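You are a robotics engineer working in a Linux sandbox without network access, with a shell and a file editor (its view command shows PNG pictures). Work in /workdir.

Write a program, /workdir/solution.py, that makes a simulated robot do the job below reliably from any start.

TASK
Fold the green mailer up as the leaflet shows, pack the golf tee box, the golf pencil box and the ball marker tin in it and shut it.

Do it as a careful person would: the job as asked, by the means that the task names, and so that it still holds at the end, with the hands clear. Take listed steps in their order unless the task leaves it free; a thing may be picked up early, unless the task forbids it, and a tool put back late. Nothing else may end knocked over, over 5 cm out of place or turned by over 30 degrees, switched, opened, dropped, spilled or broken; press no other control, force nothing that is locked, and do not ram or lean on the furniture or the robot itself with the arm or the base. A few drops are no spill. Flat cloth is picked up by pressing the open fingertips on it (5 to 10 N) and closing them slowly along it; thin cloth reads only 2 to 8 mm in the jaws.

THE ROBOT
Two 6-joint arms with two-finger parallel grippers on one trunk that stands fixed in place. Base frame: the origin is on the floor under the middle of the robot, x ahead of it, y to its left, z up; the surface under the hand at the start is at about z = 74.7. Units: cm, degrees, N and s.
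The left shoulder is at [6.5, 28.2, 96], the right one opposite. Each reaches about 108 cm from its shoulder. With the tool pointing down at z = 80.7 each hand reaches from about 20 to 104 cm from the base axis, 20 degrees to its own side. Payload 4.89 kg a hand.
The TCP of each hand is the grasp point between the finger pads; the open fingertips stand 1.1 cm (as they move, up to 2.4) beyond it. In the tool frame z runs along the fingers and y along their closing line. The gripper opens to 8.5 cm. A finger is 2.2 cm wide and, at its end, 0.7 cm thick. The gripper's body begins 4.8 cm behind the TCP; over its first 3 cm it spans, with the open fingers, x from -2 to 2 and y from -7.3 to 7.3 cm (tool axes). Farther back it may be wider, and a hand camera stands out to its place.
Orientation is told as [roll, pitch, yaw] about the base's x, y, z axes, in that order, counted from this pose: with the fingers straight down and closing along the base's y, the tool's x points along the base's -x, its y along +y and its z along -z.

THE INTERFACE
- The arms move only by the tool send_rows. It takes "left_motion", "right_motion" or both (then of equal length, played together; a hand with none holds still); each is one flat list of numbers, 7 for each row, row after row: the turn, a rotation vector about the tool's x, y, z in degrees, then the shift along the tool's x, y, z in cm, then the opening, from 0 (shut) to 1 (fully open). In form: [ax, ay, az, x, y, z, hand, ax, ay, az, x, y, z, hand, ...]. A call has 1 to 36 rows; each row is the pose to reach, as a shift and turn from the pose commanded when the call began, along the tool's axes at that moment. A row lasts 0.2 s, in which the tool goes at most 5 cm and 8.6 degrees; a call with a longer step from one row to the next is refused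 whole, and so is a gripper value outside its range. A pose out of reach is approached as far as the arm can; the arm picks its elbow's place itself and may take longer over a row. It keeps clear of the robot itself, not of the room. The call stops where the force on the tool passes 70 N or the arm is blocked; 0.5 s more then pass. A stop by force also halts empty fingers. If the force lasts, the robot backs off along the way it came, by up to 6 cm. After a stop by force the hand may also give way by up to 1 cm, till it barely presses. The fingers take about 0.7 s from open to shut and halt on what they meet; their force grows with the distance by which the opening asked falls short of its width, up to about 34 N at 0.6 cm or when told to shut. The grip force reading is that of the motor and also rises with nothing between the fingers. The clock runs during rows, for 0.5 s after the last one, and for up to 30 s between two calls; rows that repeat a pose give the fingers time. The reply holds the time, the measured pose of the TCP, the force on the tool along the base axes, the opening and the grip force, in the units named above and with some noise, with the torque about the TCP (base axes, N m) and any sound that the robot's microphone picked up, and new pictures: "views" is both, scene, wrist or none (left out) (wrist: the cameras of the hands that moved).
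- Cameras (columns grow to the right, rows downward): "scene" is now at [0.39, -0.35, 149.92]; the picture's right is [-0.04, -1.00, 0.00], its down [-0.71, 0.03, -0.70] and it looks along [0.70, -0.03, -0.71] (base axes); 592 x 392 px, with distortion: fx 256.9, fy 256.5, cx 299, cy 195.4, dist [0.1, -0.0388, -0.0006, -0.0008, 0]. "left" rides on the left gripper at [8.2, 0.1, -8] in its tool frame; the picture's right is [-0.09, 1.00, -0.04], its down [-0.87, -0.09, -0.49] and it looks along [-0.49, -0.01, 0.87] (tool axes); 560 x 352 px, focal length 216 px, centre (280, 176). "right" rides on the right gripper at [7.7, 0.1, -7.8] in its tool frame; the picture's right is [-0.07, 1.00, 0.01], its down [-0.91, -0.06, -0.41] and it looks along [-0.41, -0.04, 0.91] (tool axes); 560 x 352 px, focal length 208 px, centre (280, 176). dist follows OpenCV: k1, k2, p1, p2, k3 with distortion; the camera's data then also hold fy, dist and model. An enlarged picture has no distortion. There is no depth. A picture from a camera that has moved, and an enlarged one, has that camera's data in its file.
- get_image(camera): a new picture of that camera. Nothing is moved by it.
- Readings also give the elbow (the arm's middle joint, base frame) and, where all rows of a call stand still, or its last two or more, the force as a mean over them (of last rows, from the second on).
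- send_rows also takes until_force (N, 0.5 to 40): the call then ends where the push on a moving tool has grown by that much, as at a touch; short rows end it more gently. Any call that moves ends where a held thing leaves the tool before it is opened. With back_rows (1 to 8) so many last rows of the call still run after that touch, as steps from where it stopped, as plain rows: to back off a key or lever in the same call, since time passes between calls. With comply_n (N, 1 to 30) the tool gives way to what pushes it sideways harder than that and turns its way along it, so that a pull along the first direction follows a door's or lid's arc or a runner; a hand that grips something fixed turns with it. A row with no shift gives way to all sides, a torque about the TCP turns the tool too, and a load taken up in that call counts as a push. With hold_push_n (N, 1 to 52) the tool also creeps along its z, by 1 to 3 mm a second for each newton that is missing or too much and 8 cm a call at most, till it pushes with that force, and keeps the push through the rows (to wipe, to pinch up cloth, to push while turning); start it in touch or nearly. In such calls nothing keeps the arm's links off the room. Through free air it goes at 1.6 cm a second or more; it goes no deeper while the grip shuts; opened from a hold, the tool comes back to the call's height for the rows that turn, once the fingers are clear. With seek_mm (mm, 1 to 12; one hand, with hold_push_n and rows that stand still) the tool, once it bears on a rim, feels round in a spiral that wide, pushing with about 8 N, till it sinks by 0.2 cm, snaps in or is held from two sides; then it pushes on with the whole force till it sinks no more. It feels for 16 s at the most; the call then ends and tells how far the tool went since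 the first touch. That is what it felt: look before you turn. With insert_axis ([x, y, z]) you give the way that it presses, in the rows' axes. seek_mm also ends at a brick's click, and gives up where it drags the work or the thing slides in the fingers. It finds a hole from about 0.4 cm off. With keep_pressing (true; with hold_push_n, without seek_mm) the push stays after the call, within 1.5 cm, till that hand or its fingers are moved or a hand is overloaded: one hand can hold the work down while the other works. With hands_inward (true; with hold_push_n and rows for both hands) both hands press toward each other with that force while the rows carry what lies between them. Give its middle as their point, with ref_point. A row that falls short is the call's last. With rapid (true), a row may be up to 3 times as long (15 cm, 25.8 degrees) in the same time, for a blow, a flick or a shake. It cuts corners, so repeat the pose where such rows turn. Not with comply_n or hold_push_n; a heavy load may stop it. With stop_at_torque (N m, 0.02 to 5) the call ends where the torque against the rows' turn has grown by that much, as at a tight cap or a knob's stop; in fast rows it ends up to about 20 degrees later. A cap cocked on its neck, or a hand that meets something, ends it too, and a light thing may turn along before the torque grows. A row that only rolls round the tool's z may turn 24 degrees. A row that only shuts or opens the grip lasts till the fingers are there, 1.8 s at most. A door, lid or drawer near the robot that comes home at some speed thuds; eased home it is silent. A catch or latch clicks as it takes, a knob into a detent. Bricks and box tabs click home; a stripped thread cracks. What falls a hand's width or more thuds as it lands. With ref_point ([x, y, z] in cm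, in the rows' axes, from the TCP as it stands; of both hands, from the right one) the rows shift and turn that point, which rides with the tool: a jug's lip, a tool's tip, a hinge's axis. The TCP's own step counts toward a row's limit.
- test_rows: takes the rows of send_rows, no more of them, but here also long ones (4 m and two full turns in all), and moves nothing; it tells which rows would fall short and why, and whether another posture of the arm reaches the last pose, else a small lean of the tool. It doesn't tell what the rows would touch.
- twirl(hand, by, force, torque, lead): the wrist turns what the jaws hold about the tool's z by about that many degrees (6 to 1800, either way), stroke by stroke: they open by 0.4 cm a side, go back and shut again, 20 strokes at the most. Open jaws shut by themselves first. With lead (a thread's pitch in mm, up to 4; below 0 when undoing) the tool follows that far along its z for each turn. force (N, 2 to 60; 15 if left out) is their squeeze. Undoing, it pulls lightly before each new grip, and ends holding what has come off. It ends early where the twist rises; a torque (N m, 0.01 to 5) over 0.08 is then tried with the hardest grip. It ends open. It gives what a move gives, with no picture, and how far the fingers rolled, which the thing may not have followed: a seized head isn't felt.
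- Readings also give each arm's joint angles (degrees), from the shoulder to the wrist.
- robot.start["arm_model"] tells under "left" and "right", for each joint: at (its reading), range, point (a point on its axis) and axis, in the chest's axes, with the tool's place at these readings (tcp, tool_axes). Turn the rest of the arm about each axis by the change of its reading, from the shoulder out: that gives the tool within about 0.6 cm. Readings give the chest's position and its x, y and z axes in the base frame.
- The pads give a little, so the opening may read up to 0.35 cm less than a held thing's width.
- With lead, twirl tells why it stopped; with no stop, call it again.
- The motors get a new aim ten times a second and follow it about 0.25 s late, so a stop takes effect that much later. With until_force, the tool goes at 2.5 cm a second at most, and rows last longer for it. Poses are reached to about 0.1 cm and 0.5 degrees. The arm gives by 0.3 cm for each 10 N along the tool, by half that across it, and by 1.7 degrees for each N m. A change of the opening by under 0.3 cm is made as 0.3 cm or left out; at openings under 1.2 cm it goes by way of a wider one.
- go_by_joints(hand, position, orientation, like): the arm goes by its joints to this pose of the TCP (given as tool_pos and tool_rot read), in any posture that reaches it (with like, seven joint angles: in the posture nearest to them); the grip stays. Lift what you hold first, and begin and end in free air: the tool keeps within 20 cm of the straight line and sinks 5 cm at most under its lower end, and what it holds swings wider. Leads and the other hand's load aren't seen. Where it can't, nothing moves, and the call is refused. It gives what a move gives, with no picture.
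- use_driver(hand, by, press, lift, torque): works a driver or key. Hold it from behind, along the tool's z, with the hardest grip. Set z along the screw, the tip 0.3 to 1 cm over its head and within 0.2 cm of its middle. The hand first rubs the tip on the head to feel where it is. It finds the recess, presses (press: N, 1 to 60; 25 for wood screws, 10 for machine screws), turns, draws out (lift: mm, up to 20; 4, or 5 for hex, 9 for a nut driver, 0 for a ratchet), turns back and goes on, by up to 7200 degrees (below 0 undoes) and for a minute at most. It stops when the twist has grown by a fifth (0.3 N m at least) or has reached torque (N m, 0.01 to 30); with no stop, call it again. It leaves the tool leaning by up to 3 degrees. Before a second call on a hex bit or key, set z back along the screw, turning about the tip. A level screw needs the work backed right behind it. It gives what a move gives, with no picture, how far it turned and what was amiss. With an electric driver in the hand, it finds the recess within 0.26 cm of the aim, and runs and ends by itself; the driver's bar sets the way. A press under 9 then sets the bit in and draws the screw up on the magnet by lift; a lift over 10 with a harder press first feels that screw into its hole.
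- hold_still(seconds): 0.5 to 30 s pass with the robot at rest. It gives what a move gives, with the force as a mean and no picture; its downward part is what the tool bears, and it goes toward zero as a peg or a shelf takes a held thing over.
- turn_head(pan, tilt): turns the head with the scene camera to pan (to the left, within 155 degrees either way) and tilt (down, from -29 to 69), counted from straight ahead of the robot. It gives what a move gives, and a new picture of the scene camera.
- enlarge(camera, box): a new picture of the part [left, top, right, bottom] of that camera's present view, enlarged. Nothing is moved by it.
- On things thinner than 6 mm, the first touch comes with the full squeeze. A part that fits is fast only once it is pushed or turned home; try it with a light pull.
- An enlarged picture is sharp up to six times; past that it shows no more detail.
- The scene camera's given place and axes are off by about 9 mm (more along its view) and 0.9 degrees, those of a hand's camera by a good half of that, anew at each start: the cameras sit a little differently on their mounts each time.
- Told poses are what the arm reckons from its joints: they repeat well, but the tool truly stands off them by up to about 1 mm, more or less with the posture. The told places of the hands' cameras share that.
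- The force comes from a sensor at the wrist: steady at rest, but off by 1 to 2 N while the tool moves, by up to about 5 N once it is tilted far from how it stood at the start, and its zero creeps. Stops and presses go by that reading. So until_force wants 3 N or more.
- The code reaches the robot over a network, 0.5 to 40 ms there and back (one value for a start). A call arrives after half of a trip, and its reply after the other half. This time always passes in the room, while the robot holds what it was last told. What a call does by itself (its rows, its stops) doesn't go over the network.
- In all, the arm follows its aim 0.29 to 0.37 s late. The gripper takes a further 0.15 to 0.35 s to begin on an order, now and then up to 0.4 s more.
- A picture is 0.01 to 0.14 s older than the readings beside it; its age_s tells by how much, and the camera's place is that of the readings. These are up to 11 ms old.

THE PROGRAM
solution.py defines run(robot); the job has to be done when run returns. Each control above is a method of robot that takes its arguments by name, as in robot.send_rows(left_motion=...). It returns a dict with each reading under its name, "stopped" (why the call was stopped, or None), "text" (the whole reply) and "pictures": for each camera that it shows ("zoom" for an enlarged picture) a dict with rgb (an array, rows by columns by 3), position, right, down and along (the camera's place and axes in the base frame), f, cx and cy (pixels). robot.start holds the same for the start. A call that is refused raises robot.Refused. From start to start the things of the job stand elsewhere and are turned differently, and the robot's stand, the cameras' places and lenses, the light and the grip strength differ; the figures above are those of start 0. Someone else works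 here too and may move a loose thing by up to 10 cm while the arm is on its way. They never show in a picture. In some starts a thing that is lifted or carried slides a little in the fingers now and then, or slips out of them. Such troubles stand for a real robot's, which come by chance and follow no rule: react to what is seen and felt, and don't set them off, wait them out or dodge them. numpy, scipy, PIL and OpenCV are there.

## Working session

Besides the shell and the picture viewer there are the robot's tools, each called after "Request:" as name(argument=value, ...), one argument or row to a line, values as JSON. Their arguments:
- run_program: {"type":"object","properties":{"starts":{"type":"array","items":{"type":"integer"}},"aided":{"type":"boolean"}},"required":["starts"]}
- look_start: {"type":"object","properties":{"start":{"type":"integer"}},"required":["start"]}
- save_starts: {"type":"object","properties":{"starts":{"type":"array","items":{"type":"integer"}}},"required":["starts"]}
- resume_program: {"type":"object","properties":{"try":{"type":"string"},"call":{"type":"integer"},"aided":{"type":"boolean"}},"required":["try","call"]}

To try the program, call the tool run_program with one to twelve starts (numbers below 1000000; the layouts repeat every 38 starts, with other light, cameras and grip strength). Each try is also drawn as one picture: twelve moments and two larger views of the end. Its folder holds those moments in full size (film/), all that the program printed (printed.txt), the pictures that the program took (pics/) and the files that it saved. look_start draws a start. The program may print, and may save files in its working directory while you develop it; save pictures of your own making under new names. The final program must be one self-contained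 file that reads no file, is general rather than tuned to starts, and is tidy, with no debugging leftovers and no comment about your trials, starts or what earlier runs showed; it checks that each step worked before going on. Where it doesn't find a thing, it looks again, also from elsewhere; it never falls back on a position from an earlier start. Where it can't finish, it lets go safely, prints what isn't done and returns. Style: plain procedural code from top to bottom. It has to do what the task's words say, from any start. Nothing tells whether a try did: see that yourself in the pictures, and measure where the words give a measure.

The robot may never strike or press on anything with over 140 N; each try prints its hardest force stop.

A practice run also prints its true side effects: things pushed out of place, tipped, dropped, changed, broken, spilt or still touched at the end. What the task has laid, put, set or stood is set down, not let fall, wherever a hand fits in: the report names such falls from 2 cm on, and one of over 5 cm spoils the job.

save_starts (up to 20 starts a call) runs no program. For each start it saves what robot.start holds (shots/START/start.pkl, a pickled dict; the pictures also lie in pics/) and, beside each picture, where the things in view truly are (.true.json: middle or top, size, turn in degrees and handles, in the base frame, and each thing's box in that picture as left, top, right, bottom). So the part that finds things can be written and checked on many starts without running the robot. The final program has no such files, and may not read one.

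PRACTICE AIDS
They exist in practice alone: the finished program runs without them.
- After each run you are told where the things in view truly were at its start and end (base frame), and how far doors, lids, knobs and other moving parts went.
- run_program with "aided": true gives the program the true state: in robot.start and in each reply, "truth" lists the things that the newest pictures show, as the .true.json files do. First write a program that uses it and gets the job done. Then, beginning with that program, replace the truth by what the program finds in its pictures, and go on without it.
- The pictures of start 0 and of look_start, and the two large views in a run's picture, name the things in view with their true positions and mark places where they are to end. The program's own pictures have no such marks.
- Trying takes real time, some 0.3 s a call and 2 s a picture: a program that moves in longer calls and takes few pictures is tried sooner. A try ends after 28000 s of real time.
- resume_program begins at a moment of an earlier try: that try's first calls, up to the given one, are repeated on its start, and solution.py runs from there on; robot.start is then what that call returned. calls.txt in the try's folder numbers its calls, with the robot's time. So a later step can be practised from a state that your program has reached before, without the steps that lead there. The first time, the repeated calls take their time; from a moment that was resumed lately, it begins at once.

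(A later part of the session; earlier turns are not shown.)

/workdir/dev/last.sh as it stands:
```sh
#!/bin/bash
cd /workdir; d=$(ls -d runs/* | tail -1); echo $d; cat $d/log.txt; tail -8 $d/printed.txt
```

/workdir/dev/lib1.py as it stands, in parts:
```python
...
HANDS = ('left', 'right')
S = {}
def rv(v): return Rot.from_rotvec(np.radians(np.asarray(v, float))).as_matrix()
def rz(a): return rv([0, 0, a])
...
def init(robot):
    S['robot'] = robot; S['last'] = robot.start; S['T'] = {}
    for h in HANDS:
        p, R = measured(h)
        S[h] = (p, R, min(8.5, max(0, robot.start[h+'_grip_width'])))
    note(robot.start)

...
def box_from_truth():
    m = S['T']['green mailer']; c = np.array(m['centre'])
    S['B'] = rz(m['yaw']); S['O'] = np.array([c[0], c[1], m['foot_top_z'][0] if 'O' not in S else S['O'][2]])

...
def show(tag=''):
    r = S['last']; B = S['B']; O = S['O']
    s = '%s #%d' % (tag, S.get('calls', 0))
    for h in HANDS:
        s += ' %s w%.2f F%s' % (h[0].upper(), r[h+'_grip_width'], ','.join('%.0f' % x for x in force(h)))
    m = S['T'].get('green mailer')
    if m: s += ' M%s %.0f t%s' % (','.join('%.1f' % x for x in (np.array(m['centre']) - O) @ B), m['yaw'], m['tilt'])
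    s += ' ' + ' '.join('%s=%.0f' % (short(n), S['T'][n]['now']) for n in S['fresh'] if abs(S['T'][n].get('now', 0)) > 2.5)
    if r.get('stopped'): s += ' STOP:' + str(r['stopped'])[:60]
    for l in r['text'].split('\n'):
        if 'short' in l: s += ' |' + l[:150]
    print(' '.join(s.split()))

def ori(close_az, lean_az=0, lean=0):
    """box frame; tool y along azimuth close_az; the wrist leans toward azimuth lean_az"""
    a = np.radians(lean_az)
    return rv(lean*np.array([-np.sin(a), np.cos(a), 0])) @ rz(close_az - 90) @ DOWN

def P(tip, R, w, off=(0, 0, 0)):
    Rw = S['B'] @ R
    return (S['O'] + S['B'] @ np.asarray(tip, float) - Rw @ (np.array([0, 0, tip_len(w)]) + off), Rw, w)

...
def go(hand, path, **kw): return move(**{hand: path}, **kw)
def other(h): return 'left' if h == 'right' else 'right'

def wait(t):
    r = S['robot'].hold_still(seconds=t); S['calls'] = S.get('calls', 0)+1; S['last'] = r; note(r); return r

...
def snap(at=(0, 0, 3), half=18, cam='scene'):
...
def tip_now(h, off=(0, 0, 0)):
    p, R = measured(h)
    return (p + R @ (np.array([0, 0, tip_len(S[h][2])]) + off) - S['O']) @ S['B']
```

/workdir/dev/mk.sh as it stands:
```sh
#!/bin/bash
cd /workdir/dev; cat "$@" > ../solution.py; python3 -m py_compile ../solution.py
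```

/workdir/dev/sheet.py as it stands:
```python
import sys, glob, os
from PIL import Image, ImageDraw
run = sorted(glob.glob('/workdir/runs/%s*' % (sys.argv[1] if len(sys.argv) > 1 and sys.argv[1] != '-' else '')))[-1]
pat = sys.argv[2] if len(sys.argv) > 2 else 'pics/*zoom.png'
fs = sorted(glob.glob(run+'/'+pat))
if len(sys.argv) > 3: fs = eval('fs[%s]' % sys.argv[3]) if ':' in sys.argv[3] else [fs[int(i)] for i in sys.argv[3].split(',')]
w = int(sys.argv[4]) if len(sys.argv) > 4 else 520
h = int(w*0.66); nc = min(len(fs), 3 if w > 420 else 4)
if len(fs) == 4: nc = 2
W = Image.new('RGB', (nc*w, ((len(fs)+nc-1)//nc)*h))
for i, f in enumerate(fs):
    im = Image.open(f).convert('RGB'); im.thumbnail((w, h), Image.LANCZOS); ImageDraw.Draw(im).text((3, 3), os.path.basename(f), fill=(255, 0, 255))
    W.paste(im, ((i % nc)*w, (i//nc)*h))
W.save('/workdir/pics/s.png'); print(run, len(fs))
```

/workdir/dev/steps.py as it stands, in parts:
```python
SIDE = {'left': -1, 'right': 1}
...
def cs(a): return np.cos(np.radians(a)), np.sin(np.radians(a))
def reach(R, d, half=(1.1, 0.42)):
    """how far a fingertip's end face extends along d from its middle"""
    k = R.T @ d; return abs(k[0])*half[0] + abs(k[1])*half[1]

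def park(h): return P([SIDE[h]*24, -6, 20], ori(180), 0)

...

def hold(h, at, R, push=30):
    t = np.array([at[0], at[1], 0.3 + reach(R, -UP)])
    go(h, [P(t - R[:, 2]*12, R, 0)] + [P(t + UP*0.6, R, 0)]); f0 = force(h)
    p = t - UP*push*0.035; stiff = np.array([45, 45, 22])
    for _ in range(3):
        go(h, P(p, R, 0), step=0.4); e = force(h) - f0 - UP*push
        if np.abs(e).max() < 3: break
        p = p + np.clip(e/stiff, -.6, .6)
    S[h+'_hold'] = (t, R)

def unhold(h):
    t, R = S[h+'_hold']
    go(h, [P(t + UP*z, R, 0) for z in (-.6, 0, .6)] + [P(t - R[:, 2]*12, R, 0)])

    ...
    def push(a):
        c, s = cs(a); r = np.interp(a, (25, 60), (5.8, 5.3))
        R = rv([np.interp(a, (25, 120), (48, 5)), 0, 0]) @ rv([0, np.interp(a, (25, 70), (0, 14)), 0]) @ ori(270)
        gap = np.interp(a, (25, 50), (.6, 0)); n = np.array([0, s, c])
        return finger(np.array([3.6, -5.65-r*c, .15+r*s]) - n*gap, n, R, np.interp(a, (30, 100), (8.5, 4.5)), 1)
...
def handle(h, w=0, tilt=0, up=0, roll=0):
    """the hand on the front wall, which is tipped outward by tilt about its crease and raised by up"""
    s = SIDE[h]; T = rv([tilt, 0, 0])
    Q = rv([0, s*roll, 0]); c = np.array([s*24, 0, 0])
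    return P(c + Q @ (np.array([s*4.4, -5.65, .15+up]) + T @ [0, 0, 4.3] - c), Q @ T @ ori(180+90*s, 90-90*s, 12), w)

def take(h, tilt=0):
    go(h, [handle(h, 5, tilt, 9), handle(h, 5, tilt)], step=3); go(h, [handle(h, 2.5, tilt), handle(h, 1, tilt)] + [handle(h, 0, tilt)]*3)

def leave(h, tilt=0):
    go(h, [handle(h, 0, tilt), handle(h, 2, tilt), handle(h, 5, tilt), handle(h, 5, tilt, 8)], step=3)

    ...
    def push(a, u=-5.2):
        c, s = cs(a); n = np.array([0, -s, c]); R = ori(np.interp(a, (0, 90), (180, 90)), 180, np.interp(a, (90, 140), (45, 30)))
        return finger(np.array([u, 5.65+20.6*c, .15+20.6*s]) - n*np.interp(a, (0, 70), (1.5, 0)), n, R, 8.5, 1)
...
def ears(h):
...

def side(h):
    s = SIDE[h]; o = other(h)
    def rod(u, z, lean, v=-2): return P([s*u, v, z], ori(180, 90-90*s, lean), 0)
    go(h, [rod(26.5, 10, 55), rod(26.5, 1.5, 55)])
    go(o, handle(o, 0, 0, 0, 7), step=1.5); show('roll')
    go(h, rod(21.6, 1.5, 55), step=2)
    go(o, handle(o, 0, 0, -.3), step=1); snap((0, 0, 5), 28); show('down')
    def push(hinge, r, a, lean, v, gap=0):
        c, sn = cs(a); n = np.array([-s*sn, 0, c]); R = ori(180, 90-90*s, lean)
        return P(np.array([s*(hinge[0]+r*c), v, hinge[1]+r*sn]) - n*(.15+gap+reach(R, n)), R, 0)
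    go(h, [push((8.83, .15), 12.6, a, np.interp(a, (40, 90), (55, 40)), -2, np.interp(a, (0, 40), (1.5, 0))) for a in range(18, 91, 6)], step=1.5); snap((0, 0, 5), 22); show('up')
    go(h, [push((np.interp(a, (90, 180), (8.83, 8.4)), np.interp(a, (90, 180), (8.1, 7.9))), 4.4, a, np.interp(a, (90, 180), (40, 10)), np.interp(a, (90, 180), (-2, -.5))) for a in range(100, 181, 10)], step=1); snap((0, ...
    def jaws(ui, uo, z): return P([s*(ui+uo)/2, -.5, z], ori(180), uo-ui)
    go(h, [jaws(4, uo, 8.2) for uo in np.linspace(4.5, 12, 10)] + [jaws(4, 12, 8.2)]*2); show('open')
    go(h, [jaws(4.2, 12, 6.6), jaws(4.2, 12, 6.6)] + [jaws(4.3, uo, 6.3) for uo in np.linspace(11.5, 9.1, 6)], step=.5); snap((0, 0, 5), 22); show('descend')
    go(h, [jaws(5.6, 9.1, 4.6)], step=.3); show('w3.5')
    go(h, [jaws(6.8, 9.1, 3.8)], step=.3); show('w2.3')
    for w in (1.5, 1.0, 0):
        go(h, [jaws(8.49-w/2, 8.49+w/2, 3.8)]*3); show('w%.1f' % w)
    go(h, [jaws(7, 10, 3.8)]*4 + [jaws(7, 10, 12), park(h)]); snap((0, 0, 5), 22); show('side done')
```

```bash
cd /workdir; dev/last.sh
```

```text
runs/024_start2
z2.6 #1 L w0.93 F-4,-10,27 R w0.29 F-1,1,5 M0.0,0.1,0.1 -85 t0 LWT=69 LIW=111 LOW=90 LFE=90 LBE=90 FW=90 RFE=-12 BW=82 RBE=-19
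z2.2 #2 L w0.93 F-4,-12,35 R w0.29 F-1,1,4 M0.0,0.1,0.1 -85 t0 LWT=70 LIW=110 LOW=90 LFE=90 LBE=90 FW=90 RFE=-12 BW=82 RBE=-19
z1.8 #3 L w0.93 F-2,-10,35 R w0.29 F-1,2,5 M0.0,0.1,0.1 -85 t0 LWT=71 LIW=109 LOW=90 LFE=90 LBE=90 FW=90 RFE=-12 BW=82 RBE=-19
z1.4 #4 L w0.93 F-1,-8,36 R w0.29 F-1,1,5 M0.0,0.1,0.1 -85 t0 LIW=107 LOW=90 LWT=73 LFE=90 LBE=90 FW=90 RFE=-12 BW=82 RBE=-19
side done #7 L w0.00 F0,0,0 R w0.29 F1,0,6 M0.0,0.1,0.1 -85 t0 FW=90 RFE=-12 BW=82 LFE=90 RBE=-19 LIW=108 LWT=71 LOW=90 LBE=90
```

```bash
cd /workdir/dev; cat > r1.py <<'E'
def run(robot):
    init(robot); box_from_truth(); S['O'][2] = 74.9
    for h in HANDS: S[h] = (*S[h][:2], 0)
    h = 'left'; s = -1
    def jaws(ui, uo, z): return P([s*(ui+uo)/2, -.5, z], ori(180), uo-ui)
    def look():
        go(h, P([-8, 0, 10], ori(270), 0)); snap((-8, 0, 1), 7, 'left')
        go(h, P([-8, -4, 10], ori(180, 270, 20), 0)); snap((-8.5, -5.65, 7), 2.5, 'left')
    look()
    go(h, [jaws(8.2, 8.2, 10), jaws(8.2, 8.2, 8.2)])
    for z in (7.7, 7.4, 7.0, 6.5, 6.0):
        go(h, jaws(8.2, 8.2, z), step=.2); show('z%.1f' % z)
    go(h, jaws(8.2, 8.2, 10)); show('rel'); look()
E
./mk.sh lib1.py steps.py r1.py
```

```text
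(no output)
```

```bash
cd /workdir; head -3 runs/024_start2/calls.txt; tail -3 runs/024_start2/calls.txt
```

```text
1 2.8 s send_rows
2 4.4 s send_rows
3 5.4 s send_rows
86 273.4 s send_rows
87 273.4 s get_image
88 273.4 s enlarge
```

Request:
resume_program(
  try="024_start2",
  call=86,
  aided=true,
)

```text
start 2: the program ran to its end; ended at 294 s after 19 calls; force stops 0; side effects: gift front is still touched; picture: runs/025_start2/film.png
truly, at the start (base frame, cm): green mailer middle [65.8, 23.6, 75.0], turned -84.0 degrees; golf tee box middle [74.0, -23.8, 76.2], turned 24.0 degrees; green mailer inside top [66.2, 23.7, 75.2], turned -84.0 degrees; golf pencil box middle [77.2, -15.3, 76.0], turned -10.0 degrees; ball marker tin middle [74.9, -9.3, 76.2], turned 42.0 degrees; green mailer left front ear middle [55.5, 33.6, 75.0], turned to -0.0 degrees (shut 90.0, open 0.0); green mailer front wall middle [56.5, 22.7, 75.0], turned to 0.0 degrees (shut 90.0, open 0.0); green mailer left outer wall middle [64.5, 36.1, 75.0], turned to -0.0 degrees (shut 90.0, open 0.0); green mailer left wall top middle [64.1, 40.0, 75.0], turned to 0.0 degrees (shut 90.0, open 0.0); gift tray middle [75.8, -16.1, 75.4], turned 3.0 degrees; green mailer right front ear middle [57.8, 11.7, 75.0], turned to -0.0 degrees (shut 90.0, open 0.0); green mailer left inner wall middle [63.7, 43.9, 75.0], turned to 0.0 degrees (shut 90.0, open 0.0); green mailer left back ear middle [73.7, 35.5, 75.0], turned to 0.0 degrees (shut 90.0, open 0.0); green mailer back wall middle [75.0, 24.6, 75.0], turned to -0.0 degrees (shut 90.0, open 0.0); green mailer right outer wall middle [67.1, 11.2, 75.0], turned to -0.0 degrees (shut 90.0, open 0.0); green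 mailer right inner wall middle [67.9, 3.3, 75.0], turned to 0.0 degrees (shut 90.0, open 0.0)
truly, at the end (base frame, cm): green mailer middle [66.2, 23.9, 75.0], turned -85.0 degrees; green mailer inside top [66.6, 24.0, 75.2], turned -85.0 degrees; golf pencil box middle [77.2, -15.3, 76.0], turned -10.0 degrees; ball marker tin middle [74.9, -9.3, 76.2], turned 42.0 degrees; green mailer front wall middle [60.5, 23.4, 78.6], turned to 89.8 degrees (shut 90.0, open 0.0); green mailer left wall top middle [65.4, 32.4, 82.3], turned to 86.6 degrees (shut 90.0, open 0.0); green mailer right front ear middle [61.0, 12.5, 78.5], turned to -12.5 degrees (shut 90.0, open 0.0); green mailer left front ear middle [62.3, 32.1, 78.5], turned to 89.5 degrees (shut 90.0, open 0.0); green mailer left inner wall middle [65.5, 32.1, 78.8], turned to 92.9 degrees (shut 90.0, open 0.0); green mailer left outer wall middle [65.4, 32.8, 78.7], turned to 89.6 degrees (shut 90.0, open 0.0); green mailer left lid wing middle [71.4, 34.9, 87.8], turned to 0.0 degrees (shut 90.0, open 0.0); green mailer right outer wall middle [67.3, 11.5, 75.1], turned to 0.6 degrees (shut 90.0, open 0.0); green mailer back wall middle [71.9, 24.5, 78.7], turned to 88.0 degrees (shut 90.0, open 0.0); green mailer lid middle [72.3, 24.5, 87.8], turned to -0.5 degrees (shut 90.0, open 0.0); green mailer right back ear middle [73.7, 13.7, 78.5], turned to -18.9 degrees (shut 90.0, open 0.0); green mailer right lid wing middle [73.2, 14.1, 87.8], turned to 0.0 degrees (shut 90.0, open 0.0)
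truly, parts that move: green mailer left front ear turns from 90 (shut) to 0 (open) degrees: -0 at the start, -0 to 89.9 on the way, 89.5 at the end; green mailer front wall turns from 90 (shut) to 0 (open) degrees: 0 at the start, 0 to 89.8 on the way, 89.8 at the end; green mailer left outer wall turns from 90 (shut) to 0 (open) degrees: -0 at the start, -0 to 90.3 on the way, 89.6 at the end; green mailer left wall top turns from 90 (shut) to 0 (open) degrees: 0 at the start, 0 to 86.6 on the way, 86.6 at the end; green mailer right front ear turns from 90 (shut) to 0 (open) degrees: -0 at the start, -12.5 to -0 on the way, -12.5 at the end; green mailer left inner wall turns from 90 (shut) to 0 (open) degrees: 0 at the start, 0 to 110.7 on the way, 92.9 at the end; green mailer left back ear turns from 90 (shut) to 0 (open) degrees: 0 at the start, 0 to 89.9 on the way, 89.5 at the end; green mailer back wall turns from 90 (shut) to 0 (open) degrees: -0 at the start, -0 to 88 on the way, 88 at the end
```

```bash
cd /workdir; dev/last.sh; python3 dev/sheet.py - 'pics/*zoom.png' -4: 520
```

```text
runs/025_start2
z7.7 #8 L w0.00 F-0,0,3 R w0.29 F0,1,6 M0.0,0.0,0.1 -85 t0 LWT=71 FW=90 LIW=108 LOW=90 RFE=-12 LFE=90 LBE=90 BW=82 RBE=-19
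z7.4 #9 L w0.00 F0,-1,7 R w0.29 F-0,0,6 M0.0,0.0,0.1 -85 t0 LWT=71 FW=90 LIW=108 LOW=90 RFE=-12 LFE=90 LBE=90 BW=82 RBE=-19
z7.0 #10 L w0.00 F2,-3,16 R w0.29 F-0,0,6 M0.0,0.0,0.1 -85 t0 LWT=76 FW=90 LIW=103 LOW=90 RFE=-12 LFE=90 LBE=90 BW=82 RBE=-19
  >> heard: click, click None
z6.5 #11 L w0.00 F1,-6,25 R w0.29 F-0,1,5 M0.0,0.0,0.1 -85 t0 LWT=80 FW=90 LIW=99 LOW=90 RFE=-12 LFE=90 LBE=90 BW=83 RBE=-19
z6.0 #12 L w0.00 F2,-8,36 R w0.29 F-1,2,5 M0.0,0.0,0.1 -85 t0 LWT=86 FW=90 LIW=94 LOW=90 LFE=90 RFE=-12 LBE=90 BW=83 RBE=-19
rel #13 L w0.00 F0,-0,0 R w0.29 F-1,1,6 M0.0,0.0,0.1 -85 t0 LWT=87 FW=90 RFE=-12 LIW=93 LOW=90 LFE=90 LBE=90 BW=88 RBE=-19
/workdir/runs/025_start2 4
```

View /workdir/pics/s.png

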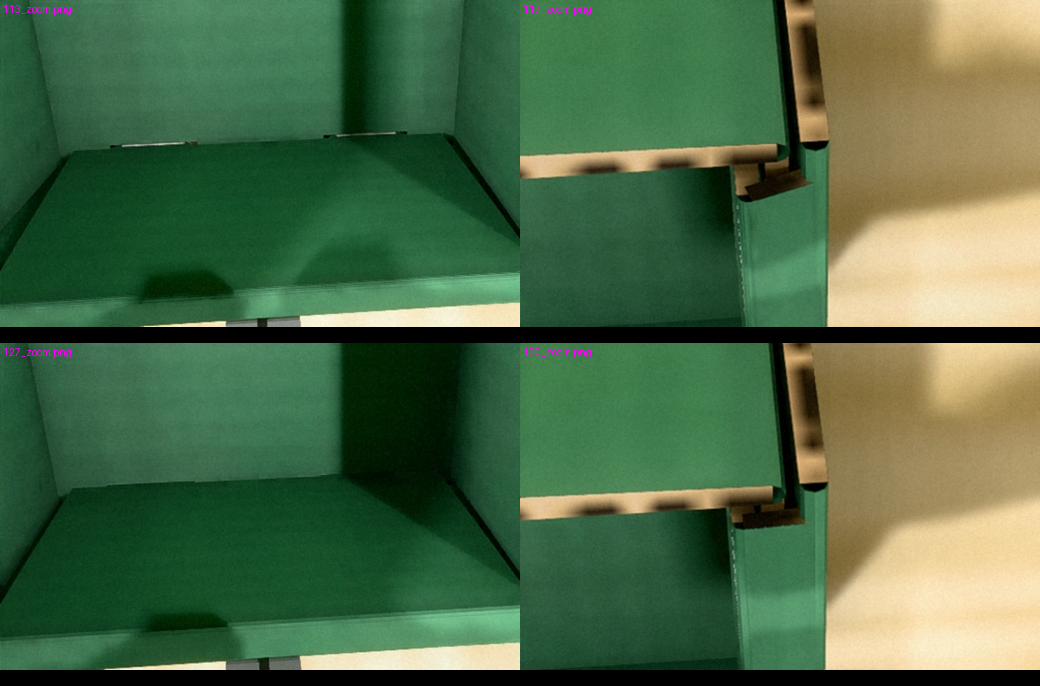

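```bash
cd /workdir/dev
python3 - <<'E'
s=open('steps.py').read()
a=s.index("    go(h, [push((np.interp(a, (90, 180), (8.83, 8.4))"); 
s=s[:a]+'''    go(h, [push((np.interp(a, (90, 180), (8.83, 8.2)), np.interp(a, (90, 180), (8.1, 7.5))), np.interp(a, (120, 180), (4.4, 1.6)), a, np.interp(a, (90, 180), (40, 5)), np.interp(a, (90, 180), (-2, -.5))) for a in range(100, 181, 10)], step=1); snap((0, 0, 5), 22); show('over')
    def jaws(ui, uo, z): return P([s*(ui+uo)/2, -.5, z], ori(180), uo-ui)
    go(h, [jaws(6, 6, 7.7), jaws(4.5, 4.5, 8)] + [jaws(4, uo, 8.2) for uo in np.linspace(4.5, 12, 10)] + [jaws(4, 12, 8.2)]*2); show('open')
    go(h, [jaws(4.2, 12, 6.6), jaws(4.2, 12, 6.6)] + [jaws(4.3, uo, 6.3) for uo in np.linspace(11.5, 9.1, 6)] + [jaws(5.8, 9.1, 5.2), jaws(6.8, 9.1, 4.6)], step=.4); show('w2.3')
    go(h, [jaws(8.49-w/2, 8.49+w/2, 4.6) for w in (1.5, 1.5, 0, 0, 0)]); show('w0')
    go(h, jaws(8.49, 8.49, 1.8), step=.25); show('slide')
    go(h, [jaws(7.5, 9.5, 2.8)]*3 + [jaws(7.5, 9.5, 9), jaws(8.2, 8.2, 9), jaws(8.2, 8.2, 9), jaws(8.2, 8.2, 9), jaws(8.2, 8.2, 8)]); show('let go')
    go(h, jaws(8.2, 8.2, 5.8), step=.25); show('press')
    go(h, [jaws(8.2, 8.2, 12), park(h)]); snap((0, 0, 5), 22); show('side done')
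'''
open('steps.py','w').write(s)
E
cat > r1.py <<'E'
def run(robot):
    init(robot); box_from_truth(); S['O'][2] = 74.9; S['calls'] = 99
    for h in HANDS: S[h] = (*S[h][:2], 0)
    go('left', park('left')); leave('right'); go('right', park('right')); show('free'); box_from_truth()
    take('left', 2); go('left', handle('left', 0, 0, -.3)); show('take')
    ears('right'); side('right')
    leave('left'); go('left', park('left')); snap((0, 0, 8), 25); show('free')
E
./mk.sh lib1.py steps.py r1.py
```

```text
(no output)
```

Request:
resume_program(
  try="025_start2",
  call=99,
  aided=true,
)

```text
start 2: the program ran to its end; ended at 376 s after 38 calls; force stops 0; side effects: none; picture: runs/026_start2/film.png
truly, at the start (base frame, cm): green mailer middle [65.8, 23.6, 75.0], turned -84.0 degrees; golf tee box middle [74.0, -23.8, 76.2], turned 24.0 degrees; green mailer inside top [66.2, 23.7, 75.2], turned -84.0 degrees; golf pencil box middle [77.2, -15.3, 76.0], turned -10.0 degrees; ball marker tin middle [74.9, -9.3, 76.2], turned 42.0 degrees; green mailer left front ear middle [55.5, 33.6, 75.0], turned to -0.0 degrees (shut 90.0, open 0.0); green mailer front wall middle [56.5, 22.7, 75.0], turned to 0.0 degrees (shut 90.0, open 0.0); green mailer left outer wall middle [64.5, 36.1, 75.0], turned to -0.0 degrees (shut 90.0, open 0.0); green mailer left wall top middle [64.1, 40.0, 75.0], turned to 0.0 degrees (shut 90.0, open 0.0); gift tray middle [75.8, -16.1, 75.4], turned 3.0 degrees; green mailer right front ear middle [57.8, 11.7, 75.0], turned to -0.0 degrees (shut 90.0, open 0.0); green mailer left inner wall middle [63.7, 43.9, 75.0], turned to 0.0 degrees (shut 90.0, open 0.0); green mailer left back ear middle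 [73.7, 35.5, 75.0], turned to 0.0 degrees (shut 90.0, open 0.0); green mailer back wall middle [75.0, 24.6, 75.0], turned to -0.0 degrees (shut 90.0, open 0.0); green mailer right outer wall middle [67.1, 11.2, 75.0], turned to -0.0 degrees (shut 90.0, open 0.0); green mailer right inner wall middle [67.9, 3.3, 75.0], turned to 0.0 degrees (shut 90.0, open 0.0)
truly, at the end (base frame, cm): green mailer middle [66.3, 24.0, 75.0], turned -85.0 degrees; golf tee box middle [73.4, -22.7, 76.2], turned 22.0 degrees; green mailer inside top [66.7, 24.1, 75.2], turned -85.0 degrees; golf pencil box middle [76.9, -14.2, 76.0], turned -13.0 degrees; ball marker tin middle [74.9, -8.2, 76.2], turned 40.0 degrees; green mailer right inner wall middle [67.1, 13.6, 83.4], turned to 38.0 degrees (shut 90.0, open 0.0); green mailer right wall top middle [67.4, 10.6, 80.9], turned to 55.1 degrees (shut 90.0, open 0.0); green mailer right lid wing middle [73.0, 14.1, 87.8], turned to 0.0 degrees (shut 90.0, open 0.0); green mailer left lid wing middle [71.3, 34.9, 87.8], turned to 0.0 degrees (shut 90.0, open 0.0); green mailer left wall top middle [65.6, 32.5, 82.3], turned to 86.5 degrees (shut 90.0, open 0.0); green mailer right outer wall middle [67.2, 12.9, 77.8], turned to 49.8 degrees (shut 90.0, open 0.0); green mailer right front ear middle [63.8, 15.3, 78.5], turned to 89.3 degrees (shut 90.0, open 0.0); green mailer left front ear middle [62.4, 32.3, 78.5], turned to 89.5 degrees (shut 90.0, open 0.0); green mailer left outer wall middle [65.5, 32.9, 78.7], turned to 89.6 degrees (shut 90.0, open 0.0); green mailer left inner wall middle [65.6, 32.1, 78.8], turned to 92.9 degrees (shut 90.0, open 0.0); green mailer right back ear middle [70.2, 15.6, 78.6], turned to 85.5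 degrees (shut 90.0, open 0.0)
truly, parts that move: green mailer left front ear turns from 90 (shut) to 0 (open) degrees: -0 at the start, -0 to 89.5 on the way, 89.5 at the end; green mailer front wall turns from 90 (shut) to 0 (open) degrees: 0 at the start, 0 to 90.4 on the way, 89.8 at the end; green mailer left outer wall turns from 90 (shut) to 0 (open) degrees: -0 at the start, -0 to 89.9 on the way, 89.6 at the end; green mailer left wall top turns from 90 (shut) to 0 (open) degrees: 0 at the start, 0 to 86.6 on the way, 86.5 at the end; green mailer right front ear turns from 90 (shut) to 0 (open) degrees: -0 at the start, -12.5 to 152.4 on the way, 89.3 at the end; green mailer left inner wall turns from 90 (shut) to 0 (open) degrees: 0 at the start, 0 to 108.2 on the way, 92.9 at the end; green mailer left back ear turns from 90 (shut) to 0 (open) degrees: 0 at the start, 0 to 89.5 on the way, 89.5 at the end; green mailer back wall turns from 90 (shut) to 0 (open) degrees: -0 at the start, -0 to 88.8 on the way, 88.8 at the end
```

```bash
cd /workdir; dev/last.sh; python3 dev/sheet.py - 'pics/*zoom.png' -6: 430
```

```text
runs/026_start2
free #102 L w0.00 F0,0,0 R w0.00 F-1,-0,-0 M0.0,0.0,0.1 -85 t0 LWT=87 RFE=-12 LFE=90 LOW=90 LIW=93 LBE=90 RBE=-19
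take #105 L w0.29 F-1,-1,8 R w0.00 F-0,0,-1 M0.0,0.0,0.1 -85 t0 LFE=90 FW=90 LWT=86 LIW=93 LOW=90 LBE=90 BW=88 RFE=-12 RBE=-19
ear #109 L w0.29 F-0,0,7 R w0.00 F3,4,3 M0.0,0.0,0.1 -85 t0 RFE=152 LFE=90 FW=90 LWT=86 LIW=93 LOW=90 RBE=-19 LBE=90 BW=88
ear rel #111 L w0.29 F0,-0,7 R w0.00 F2,3,2 M0.0,0.0,0.1 -85 t0 LFE=90 FW=90 LWT=86 LIW=93 LOW=90 LBE=90 RFE=89 BW=88 RBE=-19
ear #114 L w0.32 F-1,1,6 R w0.00 F4,2,3 M-0.1,0.1,0.1 -84 t0 RBE=142 RFE=89 LFE=90 FW=90 LWT=86 LIW=93 LOW=90 BW=89 LBE=90
ear rel #116 L w0.29 F-1,-0,6 R w0.00 F2,3,2 M0.0,0.0,0.1 -85 t0 LFE=90 FW=90 LWT=86 LIW=93 LOW=90 LBE=90 RBE=84 BW=89 RFE=89
roll #118 L w0.29 F0,0,-1 R w0.00 F3,3,5 M-0.2,0.0,3.1 -85 t7 LFE=90 FW=90 LWT=86 LIW=93 LOW=90 LBE=90 BW=89 RFE=89
down #121 L w0.29 F-0,-0,6 R w0.00 F2,2,2 M0.0,0.1,0.1 -85 t0 RIW=5 LFE=90 FW=90 LWT=86 LIW=93 LOW=90 RWT=6 LBE=90 ROW=11 BW=89 RFE=89
up #123 L w0.29 F1,0,6 R w0.00 F2,2,2 M0.0,0.1,0.1 -85 t0 RIW=6 LFE=90 FW=90 LWT=86 RWT=6 LIW=93 LOW=90 LBE=90 ROW=85 RFE=89 RBE=89 BW=89
over #125 L w0.32 F0,0,6 R w0.00 F-0,-1,3 M0.0,0.1,0.1 -84 t0 RIW=10 RWT=90 LFE=90 FW=90 ROW=84 LWT=86 RFE=89 LIW=93 LOW=90 RBE=89 LBE=90
open #126 L w0.29 F1,0,5 R w8.03 F-1,1,1 M0.0,0.1,0.1 -85 t0 RWT=85 RIW=8 LFE=90 ROW=84 FW=90 RFE=89 LWT=86 RBE=89 LIW=93 LOW=90 LBE=90
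  stop stopped in row 16 (right hand): the held thing left the tool; the commanded pose is now th
w2.3 #128 L w0.32 F4,1,5 R w2.32 F-3,-2,0 M0.0,0.1,0.1 -85 t0 RWT=99 RIW=55 ROW=90 RFE=90 RBE=90 LFE=90 FW=90 LWT=86 LIW=93 LOW=90 LBE=90 BW=89
w0 #129 L w0.29 F5,1,5 R w1.80 F-6,-1,0 M0.1,0.1,0.1 -85 t0 RWT=95 RIW=68 ROW=89 RFE=90 RBE=90 LFE=90 FW=90 LWT=86 LIW=93 LOW=90 LBE=90 BW=89
slide #130 L w0.29 F5,4,2 R w1.77 F4,-15,50 M0.1,0.1,0.1 -85 t0 RWT=95 RIW=69 ROW=89 RFE=90 RBE=90 LFE=90 FW=90 LWT=86 LIW=93 LOW=90 LBE=90 BW=89
let go #131 L w0.29 F2,1,6 R w0.00 F0,0,0 M0.1,0.1,0.2 -85 t1 RIW=44 LFE=90 FW=90 RWT=68 LWT=86 RFE=89 LIW=93 LOW=90 RBE=86 ROW=55 LBE=90
press #132 L w0.29 F2,2,2 R w0.00 F5,-7,31 M0.0,0.1,0.1 -85 t0 RIW=52 LFE=90 FW=90 RWT=64 LWT=86 RFE=91 LIW=93 RBE=89 ROW=55 LOW=90 LBE=90
side done #134 L w0.29 F-0,1,4 R w0.00 F-0,-0,-0 M0.0,0.1,0.2 -85 t0 LFE=90 FW=90 LWT=86 LIW=93 LOW=90 LBE=90 BW=89 RFE=89 RIW=38 RBE=86 ROW=50
free #137 L w0.00 F0,0,0 R w0.00 F-0,0,-1 M0.0,0.1,0.1 -85 t0 RIW=38 RWT=55 LWT=86 ROW=50 RFE=89 LFE=90 LOW=90 LIW=93 RBE=86 LBE=90
/workdir/runs/026_start2 6
```

View /workdir/pics/s.png

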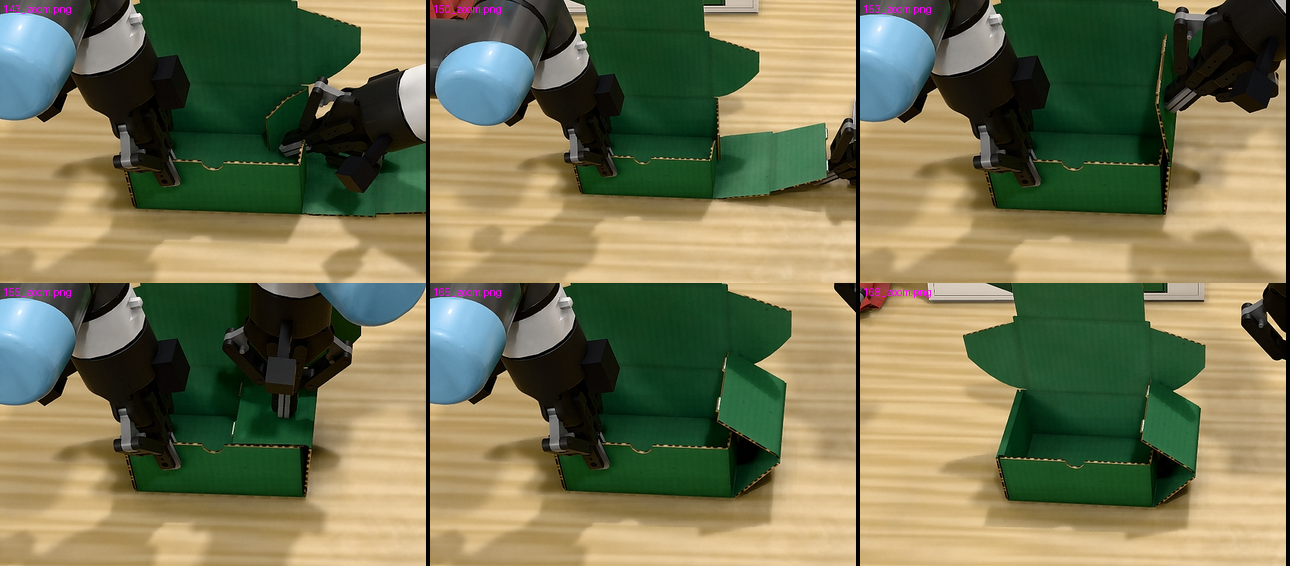

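```bash
cd /workdir/dev
python3 - <<'E'
s=open('steps.py').read()
s=s[:s.index("def side(h)")]+'''def side(h, skip=False):
    s = SIDE[h]; o = other(h)
    def rod(u, z, lean, v=-2): return P([s*u, v, z], ori(180, 90-90*s, lean), 0)
    def push(hinge, r, a, lean, v, gap=0):
        c, sn = cs(a); n = np.array([-s*sn, 0, c]); R = ori(180, 90-90*s, lean)
        return P(np.array([s*(hinge[0]+r*c), v, hinge[1]+r*sn]) - n*(.15+gap+reach(R, n)), R, 0)
    if not skip:
        go(h, [rod(26.5, 10, 55), rod(26.5, 4, 55)])
        go(o, handle(o, 0, 0, 0, 11), step=1.5); show('roll')
        go(h, rod(21, 4, 55), step=2)
        go(o, handle(o, 0, 0, -.3), step=1); show('down')
        go(h, [push((8.83, .15), 12.6, a, np.interp(a, (40, 90), (55, 40)), -2, np.interp(a, (0, 40), (1.5, 0))) for a in range(30, 91, 6)], step=1.5); show('up')
    go(h, [push((np.interp(a, (90, 180), (8.83, 8.4)), np.interp(a, (90, 180), (8.1, 7.9))), 4.8, a, np.interp(a, (90, 180), (40, 10)), np.interp(a, (90, 180), (-2, -.5))) for a in range(100, 181, 10)], step=1); show('over')
    def jaws(ui, uo, z, lean=0): return P([s*(ui+uo)/2, -.5+lean*.2, z], ori(180, 270, lean), uo-ui)
    go(h, [jaws(3.6, uo, 8.2) for uo in np.linspace(4.5, 12, 10)] + [jaws(3.6, 12, 8.2)]*2); show('open')
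    go(h, [jaws(4, 12, 6.6), jaws(4, 12, 6.6)] + [jaws(4.1, uo, 6.0) for uo in np.linspace(11.5, 9.1, 6)] + [jaws(5.3, 9.1, 4.3, 8), jaws(6.6, 9.1, 3.2, 20)], step=.4); show('w2.5')
    go(h, [jaws(9.05-w, 9.05, z, 20) for w, z in ((2, 3.4), (1.6, 3.7), (1.3, 4))] + [jaws(8.49, 8.49, 4.2, 20)]*3); show('w0')
    for z in (2, 1, 0, -.5, -1):
        go(h, jaws(8.49, 8.49, z, 20), step=.25); show('slide %.1f %s' % (z, tip_now(h)))
    snap((0, 0, 5), 22)
    go(h, [jaws(7.5, 9.5, 2.8, 20)]*3 + [jaws(7.5, 9.5, 10, 20), park(h)]); show('side done')
'''
open('steps.py','w').write(s)
E
cat > r1.py <<'E'
def run(robot):
    init(robot); box_from_truth(); S['O'][2] = 74.9; S['calls'] = 122
    for h in HANDS: S[h] = (*S[h][:2], 0)
    side('right', True)
    leave('left'); go('left', park('left')); show('free'); snap((0, 0, 8), 25); show('free')
E
./mk.sh lib1.py steps.py r1.py; sed -n 121,124p ../runs/026_start2/calls.txt
```

```text
121 344.1 s enlarge
122 347.9 s send_rows
123 347.9 s enlarge
124 350.9 s send_rows
```

Request:
resume_program(
  try="026_start2",
  call=122,
  aided=true,
)

```text
start 2: the program ran to its end; ended at 377 s after 15 calls; force stops 0; side effects: none; picture: runs/027_start2/film.png
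truly, at the start (base frame, cm): green mailer middle [65.8, 23.6, 75.0], turned -84.0 degrees; golf tee box middle [74.0, -23.8, 76.2], turned 24.0 degrees; green mailer inside top [66.2, 23.7, 75.2], turned -84.0 degrees; golf pencil box middle [77.2, -15.3, 76.0], turned -10.0 degrees; ball marker tin middle [74.9, -9.3, 76.2], turned 42.0 degrees; green mailer left front ear middle [55.5, 33.6, 75.0], turned to -0.0 degrees (shut 90.0, open 0.0); green mailer front wall middle [56.5, 22.7, 75.0], turned to 0.0 degrees (shut 90.0, open 0.0); green mailer left outer wall middle [64.5, 36.1, 75.0], turned to -0.0 degrees (shut 90.0, open 0.0); green mailer left wall top middle [64.1, 40.0, 75.0], turned to 0.0 degrees (shut 90.0, open 0.0); gift tray middle [75.8, -16.1, 75.4], turned 3.0 degrees; green mailer right front ear middle [57.8, 11.7, 75.0], turned to -0.0 degrees (shut 90.0, open 0.0); green mailer left inner wall middle [63.7, 43.9, 75.0], turned to 0.0 degrees (shut 90.0, open 0.0); green mailer left back ear middle [73.7, 35.5, 75.0], turned to 0.0 degrees (shut 90.0, open 0.0); green mailer back wall middle [75.0, 24.6, 75.0], turned to -0.0 degrees (shut 90.0, open 0.0); green mailer right outer wall middle [67.1, 11.2, 75.0], turned to -0.0 degrees (shut 90.0, open 0.0); green mailer right inner wall middle [67.9, 3.3, 75.0], turned to 0.0 degrees (shut 90.0, open 0.0)
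truly, at the end (base frame, cm): green mailer middle [66.3, 23.9, 75.0], turned -85.0 degrees; golf tee box middle [73.4, -22.7, 76.2], turned 22.0 degrees; green mailer inside top [66.6, 24.0, 75.2], turned -85.0 degrees; golf pencil box middle [76.9, -14.2, 76.0], turned -13.0 degrees; ball marker tin middle [74.9, -8.2, 76.2], turned 40.0 degrees; green mailer right lid wing middle [72.9, 14.1, 87.8], turned to 0.0 degrees (shut 90.0, open 0.0); green mailer left lid wing middle [71.1, 34.8, 87.8], turned to 0.0 degrees (shut 90.0, open 0.0); green mailer left wall top middle [65.5, 32.4, 82.3], turned to 86.5 degrees (shut 90.0, open 0.0); green mailer right wall top middle [67.0, 15.5, 82.4], turned to 85.3 degrees (shut 90.0, open 0.0); green mailer left front ear middle [62.4, 32.1, 78.5], turned to 89.5 degrees (shut 90.0, open 0.0); green mailer right front ear middle [63.9, 15.2, 78.5], turned to 89.5 degrees (shut 90.0, open 0.0); green mailer left outer wall middle [65.5, 32.8, 78.7], turned to 89.6 degrees (shut 90.0, open 0.0); green mailer right outer wall middle [67.0, 15.1, 78.7], turned to 89.6 degrees (shut 90.0, open 0.0); green mailer left inner wall middle [65.5, 32.1, 78.8], turned to 92.9 degrees (shut 90.0, open 0.0); green mailer right inner wall middle [67.0, 15.8, 78.8], turned to 94.1 degrees (shut 90.0, open 0.0); green mailer right back ear middle [70.2, 15.8, 78.6], turned to 89.5 degrees (shut 90.0, open 0.0)
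truly, parts that move: green mailer left front ear turns from 90 (shut) to 0 (open) degrees: -0 at the start, -0 to 89.5 on the way, 89.5 at the end; green mailer front wall turns from 90 (shut) to 0 (open) degrees: 0 at the start, 0 to 90.6 on the way, 90.1 at the end; green mailer left outer wall turns from 90 (shut) to 0 (open) degrees: -0 at the start, -0 to 89.6 on the way, 89.6 at the end; green mailer left wall top turns from 90 (shut) to 0 (open) degrees: 0 at the start, 0 to 86.6 on the way, 86.5 at the end; green mailer right front ear turns from 90 (shut) to 0 (open) degrees: -0 at the start, -12.5 to 152.4 on the way, 89.5 at the end; green mailer left inner wall turns from 90 (shut) to 0 (open) degrees: 0 at the start, 0 to 92.9 on the way, 92.9 at the end; green mailer left back ear turns from 90 (shut) to 0 (open) degrees: 0 at the start, 0 to 89.5 on the way, 89.5 at the end; green mailer back wall turns from 90 (shut) to 0 (open) degrees: -0 at the start, -0 to 89.2 on the way, 89.2 at the end
```

```bash
cd /workdir; dev/last.sh
```

```text
runs/027_start2
over #123 L w0.32 F1,0,6 R w0.00 F1,0,2 M0.0,0.0,0.1 -84 t0 RIW=12 RWT=73 LFE=90 FW=90 LWT=86 LIW=93 LOW=90 ROW=90 RFE=90 RBE=90
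open #124 L w0.29 F1,0,5 R w8.47 F-0,-0,1 M0.0,0.0,0.1 -85 t0 RWT=79 RIW=9 LFE=90 ROW=87 FW=90 RFE=89 LWT=86 RBE=89 LIW=93 LOW=90 LBE=90
w2.5 #125 L w0.32 F-0,1,5 R w2.44 F-1,-1,1 M0.0,0.0,0.1 -84 t0 RBE=90 RIW=62 RWT=99 ROW=90 LFE=90 FW=90 RFE=90 LWT=86 LIW=93 LOW=90 BW=89
w0 #126 L w0.29 F-1,1,6 R w0.96 F1,-1,-5 M0.0,0.2,0.4 -84 t2 RBE=90 RWT=70 RIW=110 ROW=90 LFE=90 FW=91 RFE=90 LWT=86 LIW=93 LOW=90 BW=89
slide 2.0 [8.48 3.57 3.52] #127 L w0.29 F0,4,3 R w0.96 F5,-4,25 M0.0,0.1,0.1 -84 t0 RBE=90 RWT=71 RIW=109 ROW=90 LFE=90 FW=89 RFE=90 LWT=86 LIW=93 LOW=90 BW=89
  >> heard: click, click None
slide 1.0 [8.45 3.61 3.36] #128 L w0.29 F0,4,2 R w0.96 F8,-7,38 M0.0,0.1,0.1 -84 t0 RBE=90 RIW=99 RWT=81 ROW=90 LFE=90 FW=89 RFE=90 LWT=86 LIW=93 LOW=90 BW=89
slide 0.0 [8.43 3.76 2.53] #129 L w0.29 F0,4,2 R w0.96 F8,-5,41 M0.0,0.1,0.1 -84 t0 RBE=90 RIW=98 ROW=90 RWT=83 LFE=90 FW=89 RFE=90 LWT=86 LIW=93 LOW=90 BW=89
slide -0.5 [8.44 3.83 2.03] #130 L w0.29 F-0,4,3 R w0.96 F8,-4,41 M0.0,0.1,0.1 -84 t0 RBE=90 RIW=96 ROW=90 RWT=84 LFE=90 FW=89 RFE=90 LWT=86 LIW=93 LOW=90 BW=89
slide -1.0 [8.46 3.87 1.51] #131 L w0.32 F0,4,2 R w0.96 F8,-2,41 M0.0,0.1,0.1 -84 t0 RBE=90 ROW=90 RIW=95 RWT=85 LFE=90 FW=89 RFE=90 LWT=86 LIW=93 LOW=90 BW=89
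side done #134 L w0.29 F-1,0,7 R w0.00 F-1,-0,-0 M0.1,-0.0,0.1 -85 t0 LFE=90 FW=90 LWT=86 LIW=93 LOW=90 LBE=90 BW=89 RFE=90 RWT=85 ROW=90 RBE=90
free #136 L w0.00 F-0,-0,0 R w0.00 F-1,0,0 M0.1,-0.0,0.1 -85 t0 LWT=86 RWT=85 LFE=90 RFE=90 LOW=90 ROW=90 LIW=93 LBE=90 RBE=90
free #137 L w0.00 F-0,-0,0 R w0.00 F-1,0,0 M0.1,-0.0,0.1 -85 t0 LWT=86 RWT=85 LFE=90 RFE=90 LOW=90 ROW=90 LIW=93 RIW=94 LBE=90 RBE=90
```

```bash
cd /workdir/dev
cat > lid.py <<'E'

def wing(h):
    s = SIDE[h]
    def push(a, back=0, out=0):
        c, sn = cs(a); n = np.array([-s*sn, -c, 0])
        R = rz(-s*np.interp(a, (60, 140), (0, 15))) @ ori(180, 90-90*s, 56)
        return P(np.array([s*(7.7+4.6*c+out), 5.65-4.6*sn, 13.2]) - n*(.15+back+reach(R, n)), R, 0)
    go(h, [push(0, -6, 7), push(0, 2, 7), push(0, 2)])
    go(h, [push(a) for a in range(0, 151, 10)], step=1)
    for a in (160, 170, 176): go(h, push(a), step=.5); snap((s*5, 5, 13), 12); show('wing %d' % a)
    wait(30)
    go(h, [push(a) for a in range(160, 59, -15)] + [push(60, 0, 7), park(h)], step=2); snap((s*5, 5, 13), 12); show('wing rel')

def lid_point(phi, T, r):
    """point and inward normal on the lid (r<0) or tuck (r>0), r from their crease"""
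    c, s = cs(phi); c2, s2 = cs(phi + T*(r > 0))
    return np.array([0, 5.65-10.97*s-r*s2, 7.43+10.97*c+r*c2]), np.array([0, -c2, -s2])

def shut():
    R = ori(270, 0, 22); t = np.array([8.5-1.1*cs(22)[0], 0, 7.6])
    R = ori(180, 0, 40); hold('right', (8.35, 0), R, 22, 7.6); show('hold')
    def push(phi, T, r, lean, side=20, gap=0, u=-2):
        p, n = lid_point(phi, T, r); R = rv([lean, 0, 0]) @ ori(180, 180, side)
        return P(p + [u, 0, 0] - n*(.15+gap+reach(R, n, (0, .42))), R, 0, (-1.1 if r > 0 or lean < -90+phi+5 else 1.1, 0, 0))
    def back(phi, gap=0, u=-3):
        p, n = lid_point(phi, 0, -2); R = rv([-15, 0, 0]) @ ori(180, 180, np.interp(phi, (0, 60), (50, 20)))
        return P(p + [u, 0, 0] - n*(.15+gap+reach(R, n)), R, 0)
    go('left', [back(0, -8, -16), back(0, 3, -16), back(0, 3)])
    go('left', [back(a) for a in range(0, 46, 5)], step=1); snap((0, 0, 8), 16); show('45')
    go('left', [back(a) for a in range(50, 86, 5)], step=1); snap((0, 0, 8), 16); show('85')
    go('left', push(86, 0, 4.2, -10), step=1)
    for phi, T, lean in ((88, 20, -5), (86, 40, 0), (83, 60, 5), (79, 72, 10), (72, 84, 12), (62, 95, 12), (52, 103, 12), (48, 112, 12), (48, 120, 12), (56, 120, 12), (61, 116, 12)):
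        go('left', push(phi, T, 4.2, lean), step=.5)
        if T in (60, 84, 103, 112, 116): snap((0, -3, 8), 14); show('%d %d' % (phi, T))
    go('left', push(61, 116, 4.2, 12, gap=3), step=.7); snap((0, -3, 8), 14); show('rel')
    go('left', [P([-2, -8, 17], ori(180, 180, 20), 0)] + [back(a, u=-1) for a in range(45, 91, 5)] + [back(92, u=-1)], step=1); snap((0, -3, 8), 14); show('shut'); wait(10)
    go('left', [back(80), park('left')]); unhold('right'); go('right', park('right')); snap((0, -3, 8), 14); show('end')
E
sed -i 's/def hold(h, at, R, push=30):/def hold(h, at, R, push=30, z=0.3):/; s/at\[1\], 0.3 + reach/at[1], z + reach/' steps.py
python3 - <<'E'
s=open('lib1.py').read()
s=s.replace("if abs(S['T'][n].get('now', 0)) > 2.5)","if abs(S['T'][n].get('now', 0)) > 2.5 and (abs(S['T'][n]['now']-90) > 5.5 or 'lid' in n or 'tuck' in n))")
open('lib1.py','w').write(s)
E
cat > r1.py <<'E'
def run(robot):
    init(robot); box_from_truth(); S['O'][2] = 74.9; S['calls'] = 136
    take('left'); go('left', handle('left', 0, 0, -.3)); wing('right'); leave('left'); go('left', park('left'))
    take('right'); go('right', handle('right', 0, 0, -.3)); wing('left'); leave('right'); go('right', park('right')); show('wings'); box_from_truth()
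    shut()
E
./mk.sh lib1.py steps.py lid.py r1.py
```

```text
(no output)
```

Request:
resume_program(
  try="027_start2",
  call=136,
  aided=true,
)

```text
start 2: the program ran to its end; ended at 554 s after 68 calls; force stops 0; side effects: none; picture: runs/028_start2/film.png
truly, at the start (base frame, cm): green mailer middle [65.8, 23.6, 75.0], turned -84.0 degrees; golf tee box middle [74.0, -23.8, 76.2], turned 24.0 degrees; green mailer inside top [66.2, 23.7, 75.2], turned -84.0 degrees; golf pencil box middle [77.2, -15.3, 76.0], turned -10.0 degrees; ball marker tin middle [74.9, -9.3, 76.2], turned 42.0 degrees; green mailer left front ear middle [55.5, 33.6, 75.0], turned to -0.0 degrees (shut 90.0, open 0.0); green mailer front wall middle [56.5, 22.7, 75.0], turned to 0.0 degrees (shut 90.0, open 0.0); green mailer left outer wall middle [64.5, 36.1, 75.0], turned to -0.0 degrees (shut 90.0, open 0.0); green mailer left wall top middle [64.1, 40.0, 75.0], turned to 0.0 degrees (shut 90.0, open 0.0); gift tray middle [75.8, -16.1, 75.4], turned 3.0 degrees; green mailer right front ear middle [57.8, 11.7, 75.0], turned to -0.0 degrees (shut 90.0, open 0.0); green mailer left inner wall middle [63.7, 43.9, 75.0], turned to 0.0 degrees (shut 90.0, open 0.0); green mailer left back ear middle [73.7, 35.5, 75.0], turned to 0.0 degrees (shut 90.0, open 0.0); green mailer back wall middle [75.0, 24.6, 75.0], turned to -0.0 degrees (shut 90.0, open 0.0); green mailer right outer wall middle [67.1, 11.2, 75.0], turned to -0.0 degrees (shut 90.0, open 0.0); green mailer right inner wall middle [67.9, 3.3, 75.0], turned to 0.0 degrees (shut 90.0, open 0.0)
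truly, at the end (base frame, cm): green mailer middle [68.4, 21.4, 75.0], turned -100.0 degrees; golf tee box middle [73.4, -22.7, 76.2], turned 22.0 degrees; green mailer inside top [68.8, 21.3, 75.2], turned -100.0 degrees; golf pencil box middle [76.9, -14.2, 76.0], turned -13.0 degrees; ball marker tin middle [74.9, -8.2, 76.2], turned 40.0 degrees; green mailer left lid wing middle [71.5, 31.3, 85.9], turned to -14.9 degrees (shut 90.0, open 0.0); green mailer right wall top middle [66.9, 13.0, 82.4], turned to 85.3 degrees (shut 90.0, open 0.0); green mailer right lid wing middle [66.6, 14.0, 83.1], turned to 91.6 degrees (shut 90.0, open 0.0); green mailer left wall top middle [69.8, 29.8, 82.3], turned to 89.8 degrees (shut 90.0, open 0.0); green mailer right front ear middle [63.9, 13.5, 78.5], turned to 89.5 degrees (shut 90.0, open 0.0); green mailer left front ear middle [66.8, 30.3, 78.5], turned to 89.5 degrees (shut 90.0, open 0.0); green mailer right outer wall middle [66.9, 12.7, 78.7], turned to 89.6 degrees (shut 90.0, open 0.0); green mailer left outer wall middle [69.9, 30.1, 78.7], turned to 89.6 degrees (shut 90.0, open 0.0); green mailer right inner wall middle [67.0, 13.4, 78.8], turned to 94.1 degrees (shut 90.0, open 0.0); green mailer tuck flap middle [61.8, 22.5, 89.4], turned to 16.7 degrees (shut 90.0, open 0.0); green mailer left inner wall middle [69.7, 29.4, 78.7], turned to 89.7 degrees (shut 90.0, open 0.0)
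truly, parts that move: green mailer left front ear turns from 90 (shut) to 0 (open) degrees: -0 at the start, -0 to 89.5 on the way, 89.5 at the end; green mailer front wall turns from 90 (shut) to 0 (open) degrees: 0 at the start, 0 to 91 on the way, 90.6 at the end; green mailer left outer wall turns from 90 (shut) to 0 (open) degrees: -0 at the start, -0 to 89.6 on the way, 89.6 at the end; green mailer left wall top turns from 90 (shut) to 0 (open) degrees: 0 at the start, 0 to 89.8 on the way, 89.8 at the end; green mailer right front ear turns from 90 (shut) to 0 (open) degrees: -0 at the start, -0 to 89.9 on the way, 89.5 at the end; green mailer left inner wall turns from 90 (shut) to 0 (open) degrees: 0 at the start, 0 to 93.1 on the way, 89.7 at the end; green mailer left back ear turns from 90 (shut) to 0 (open) degrees: 0 at the start, 0 to 0 on the way, 0 at the end; green mailer back wall turns from 90 (shut) to 0 (open) degrees: -0 at the start, -0 to 91.1 on the way, 90.9 at the end
```

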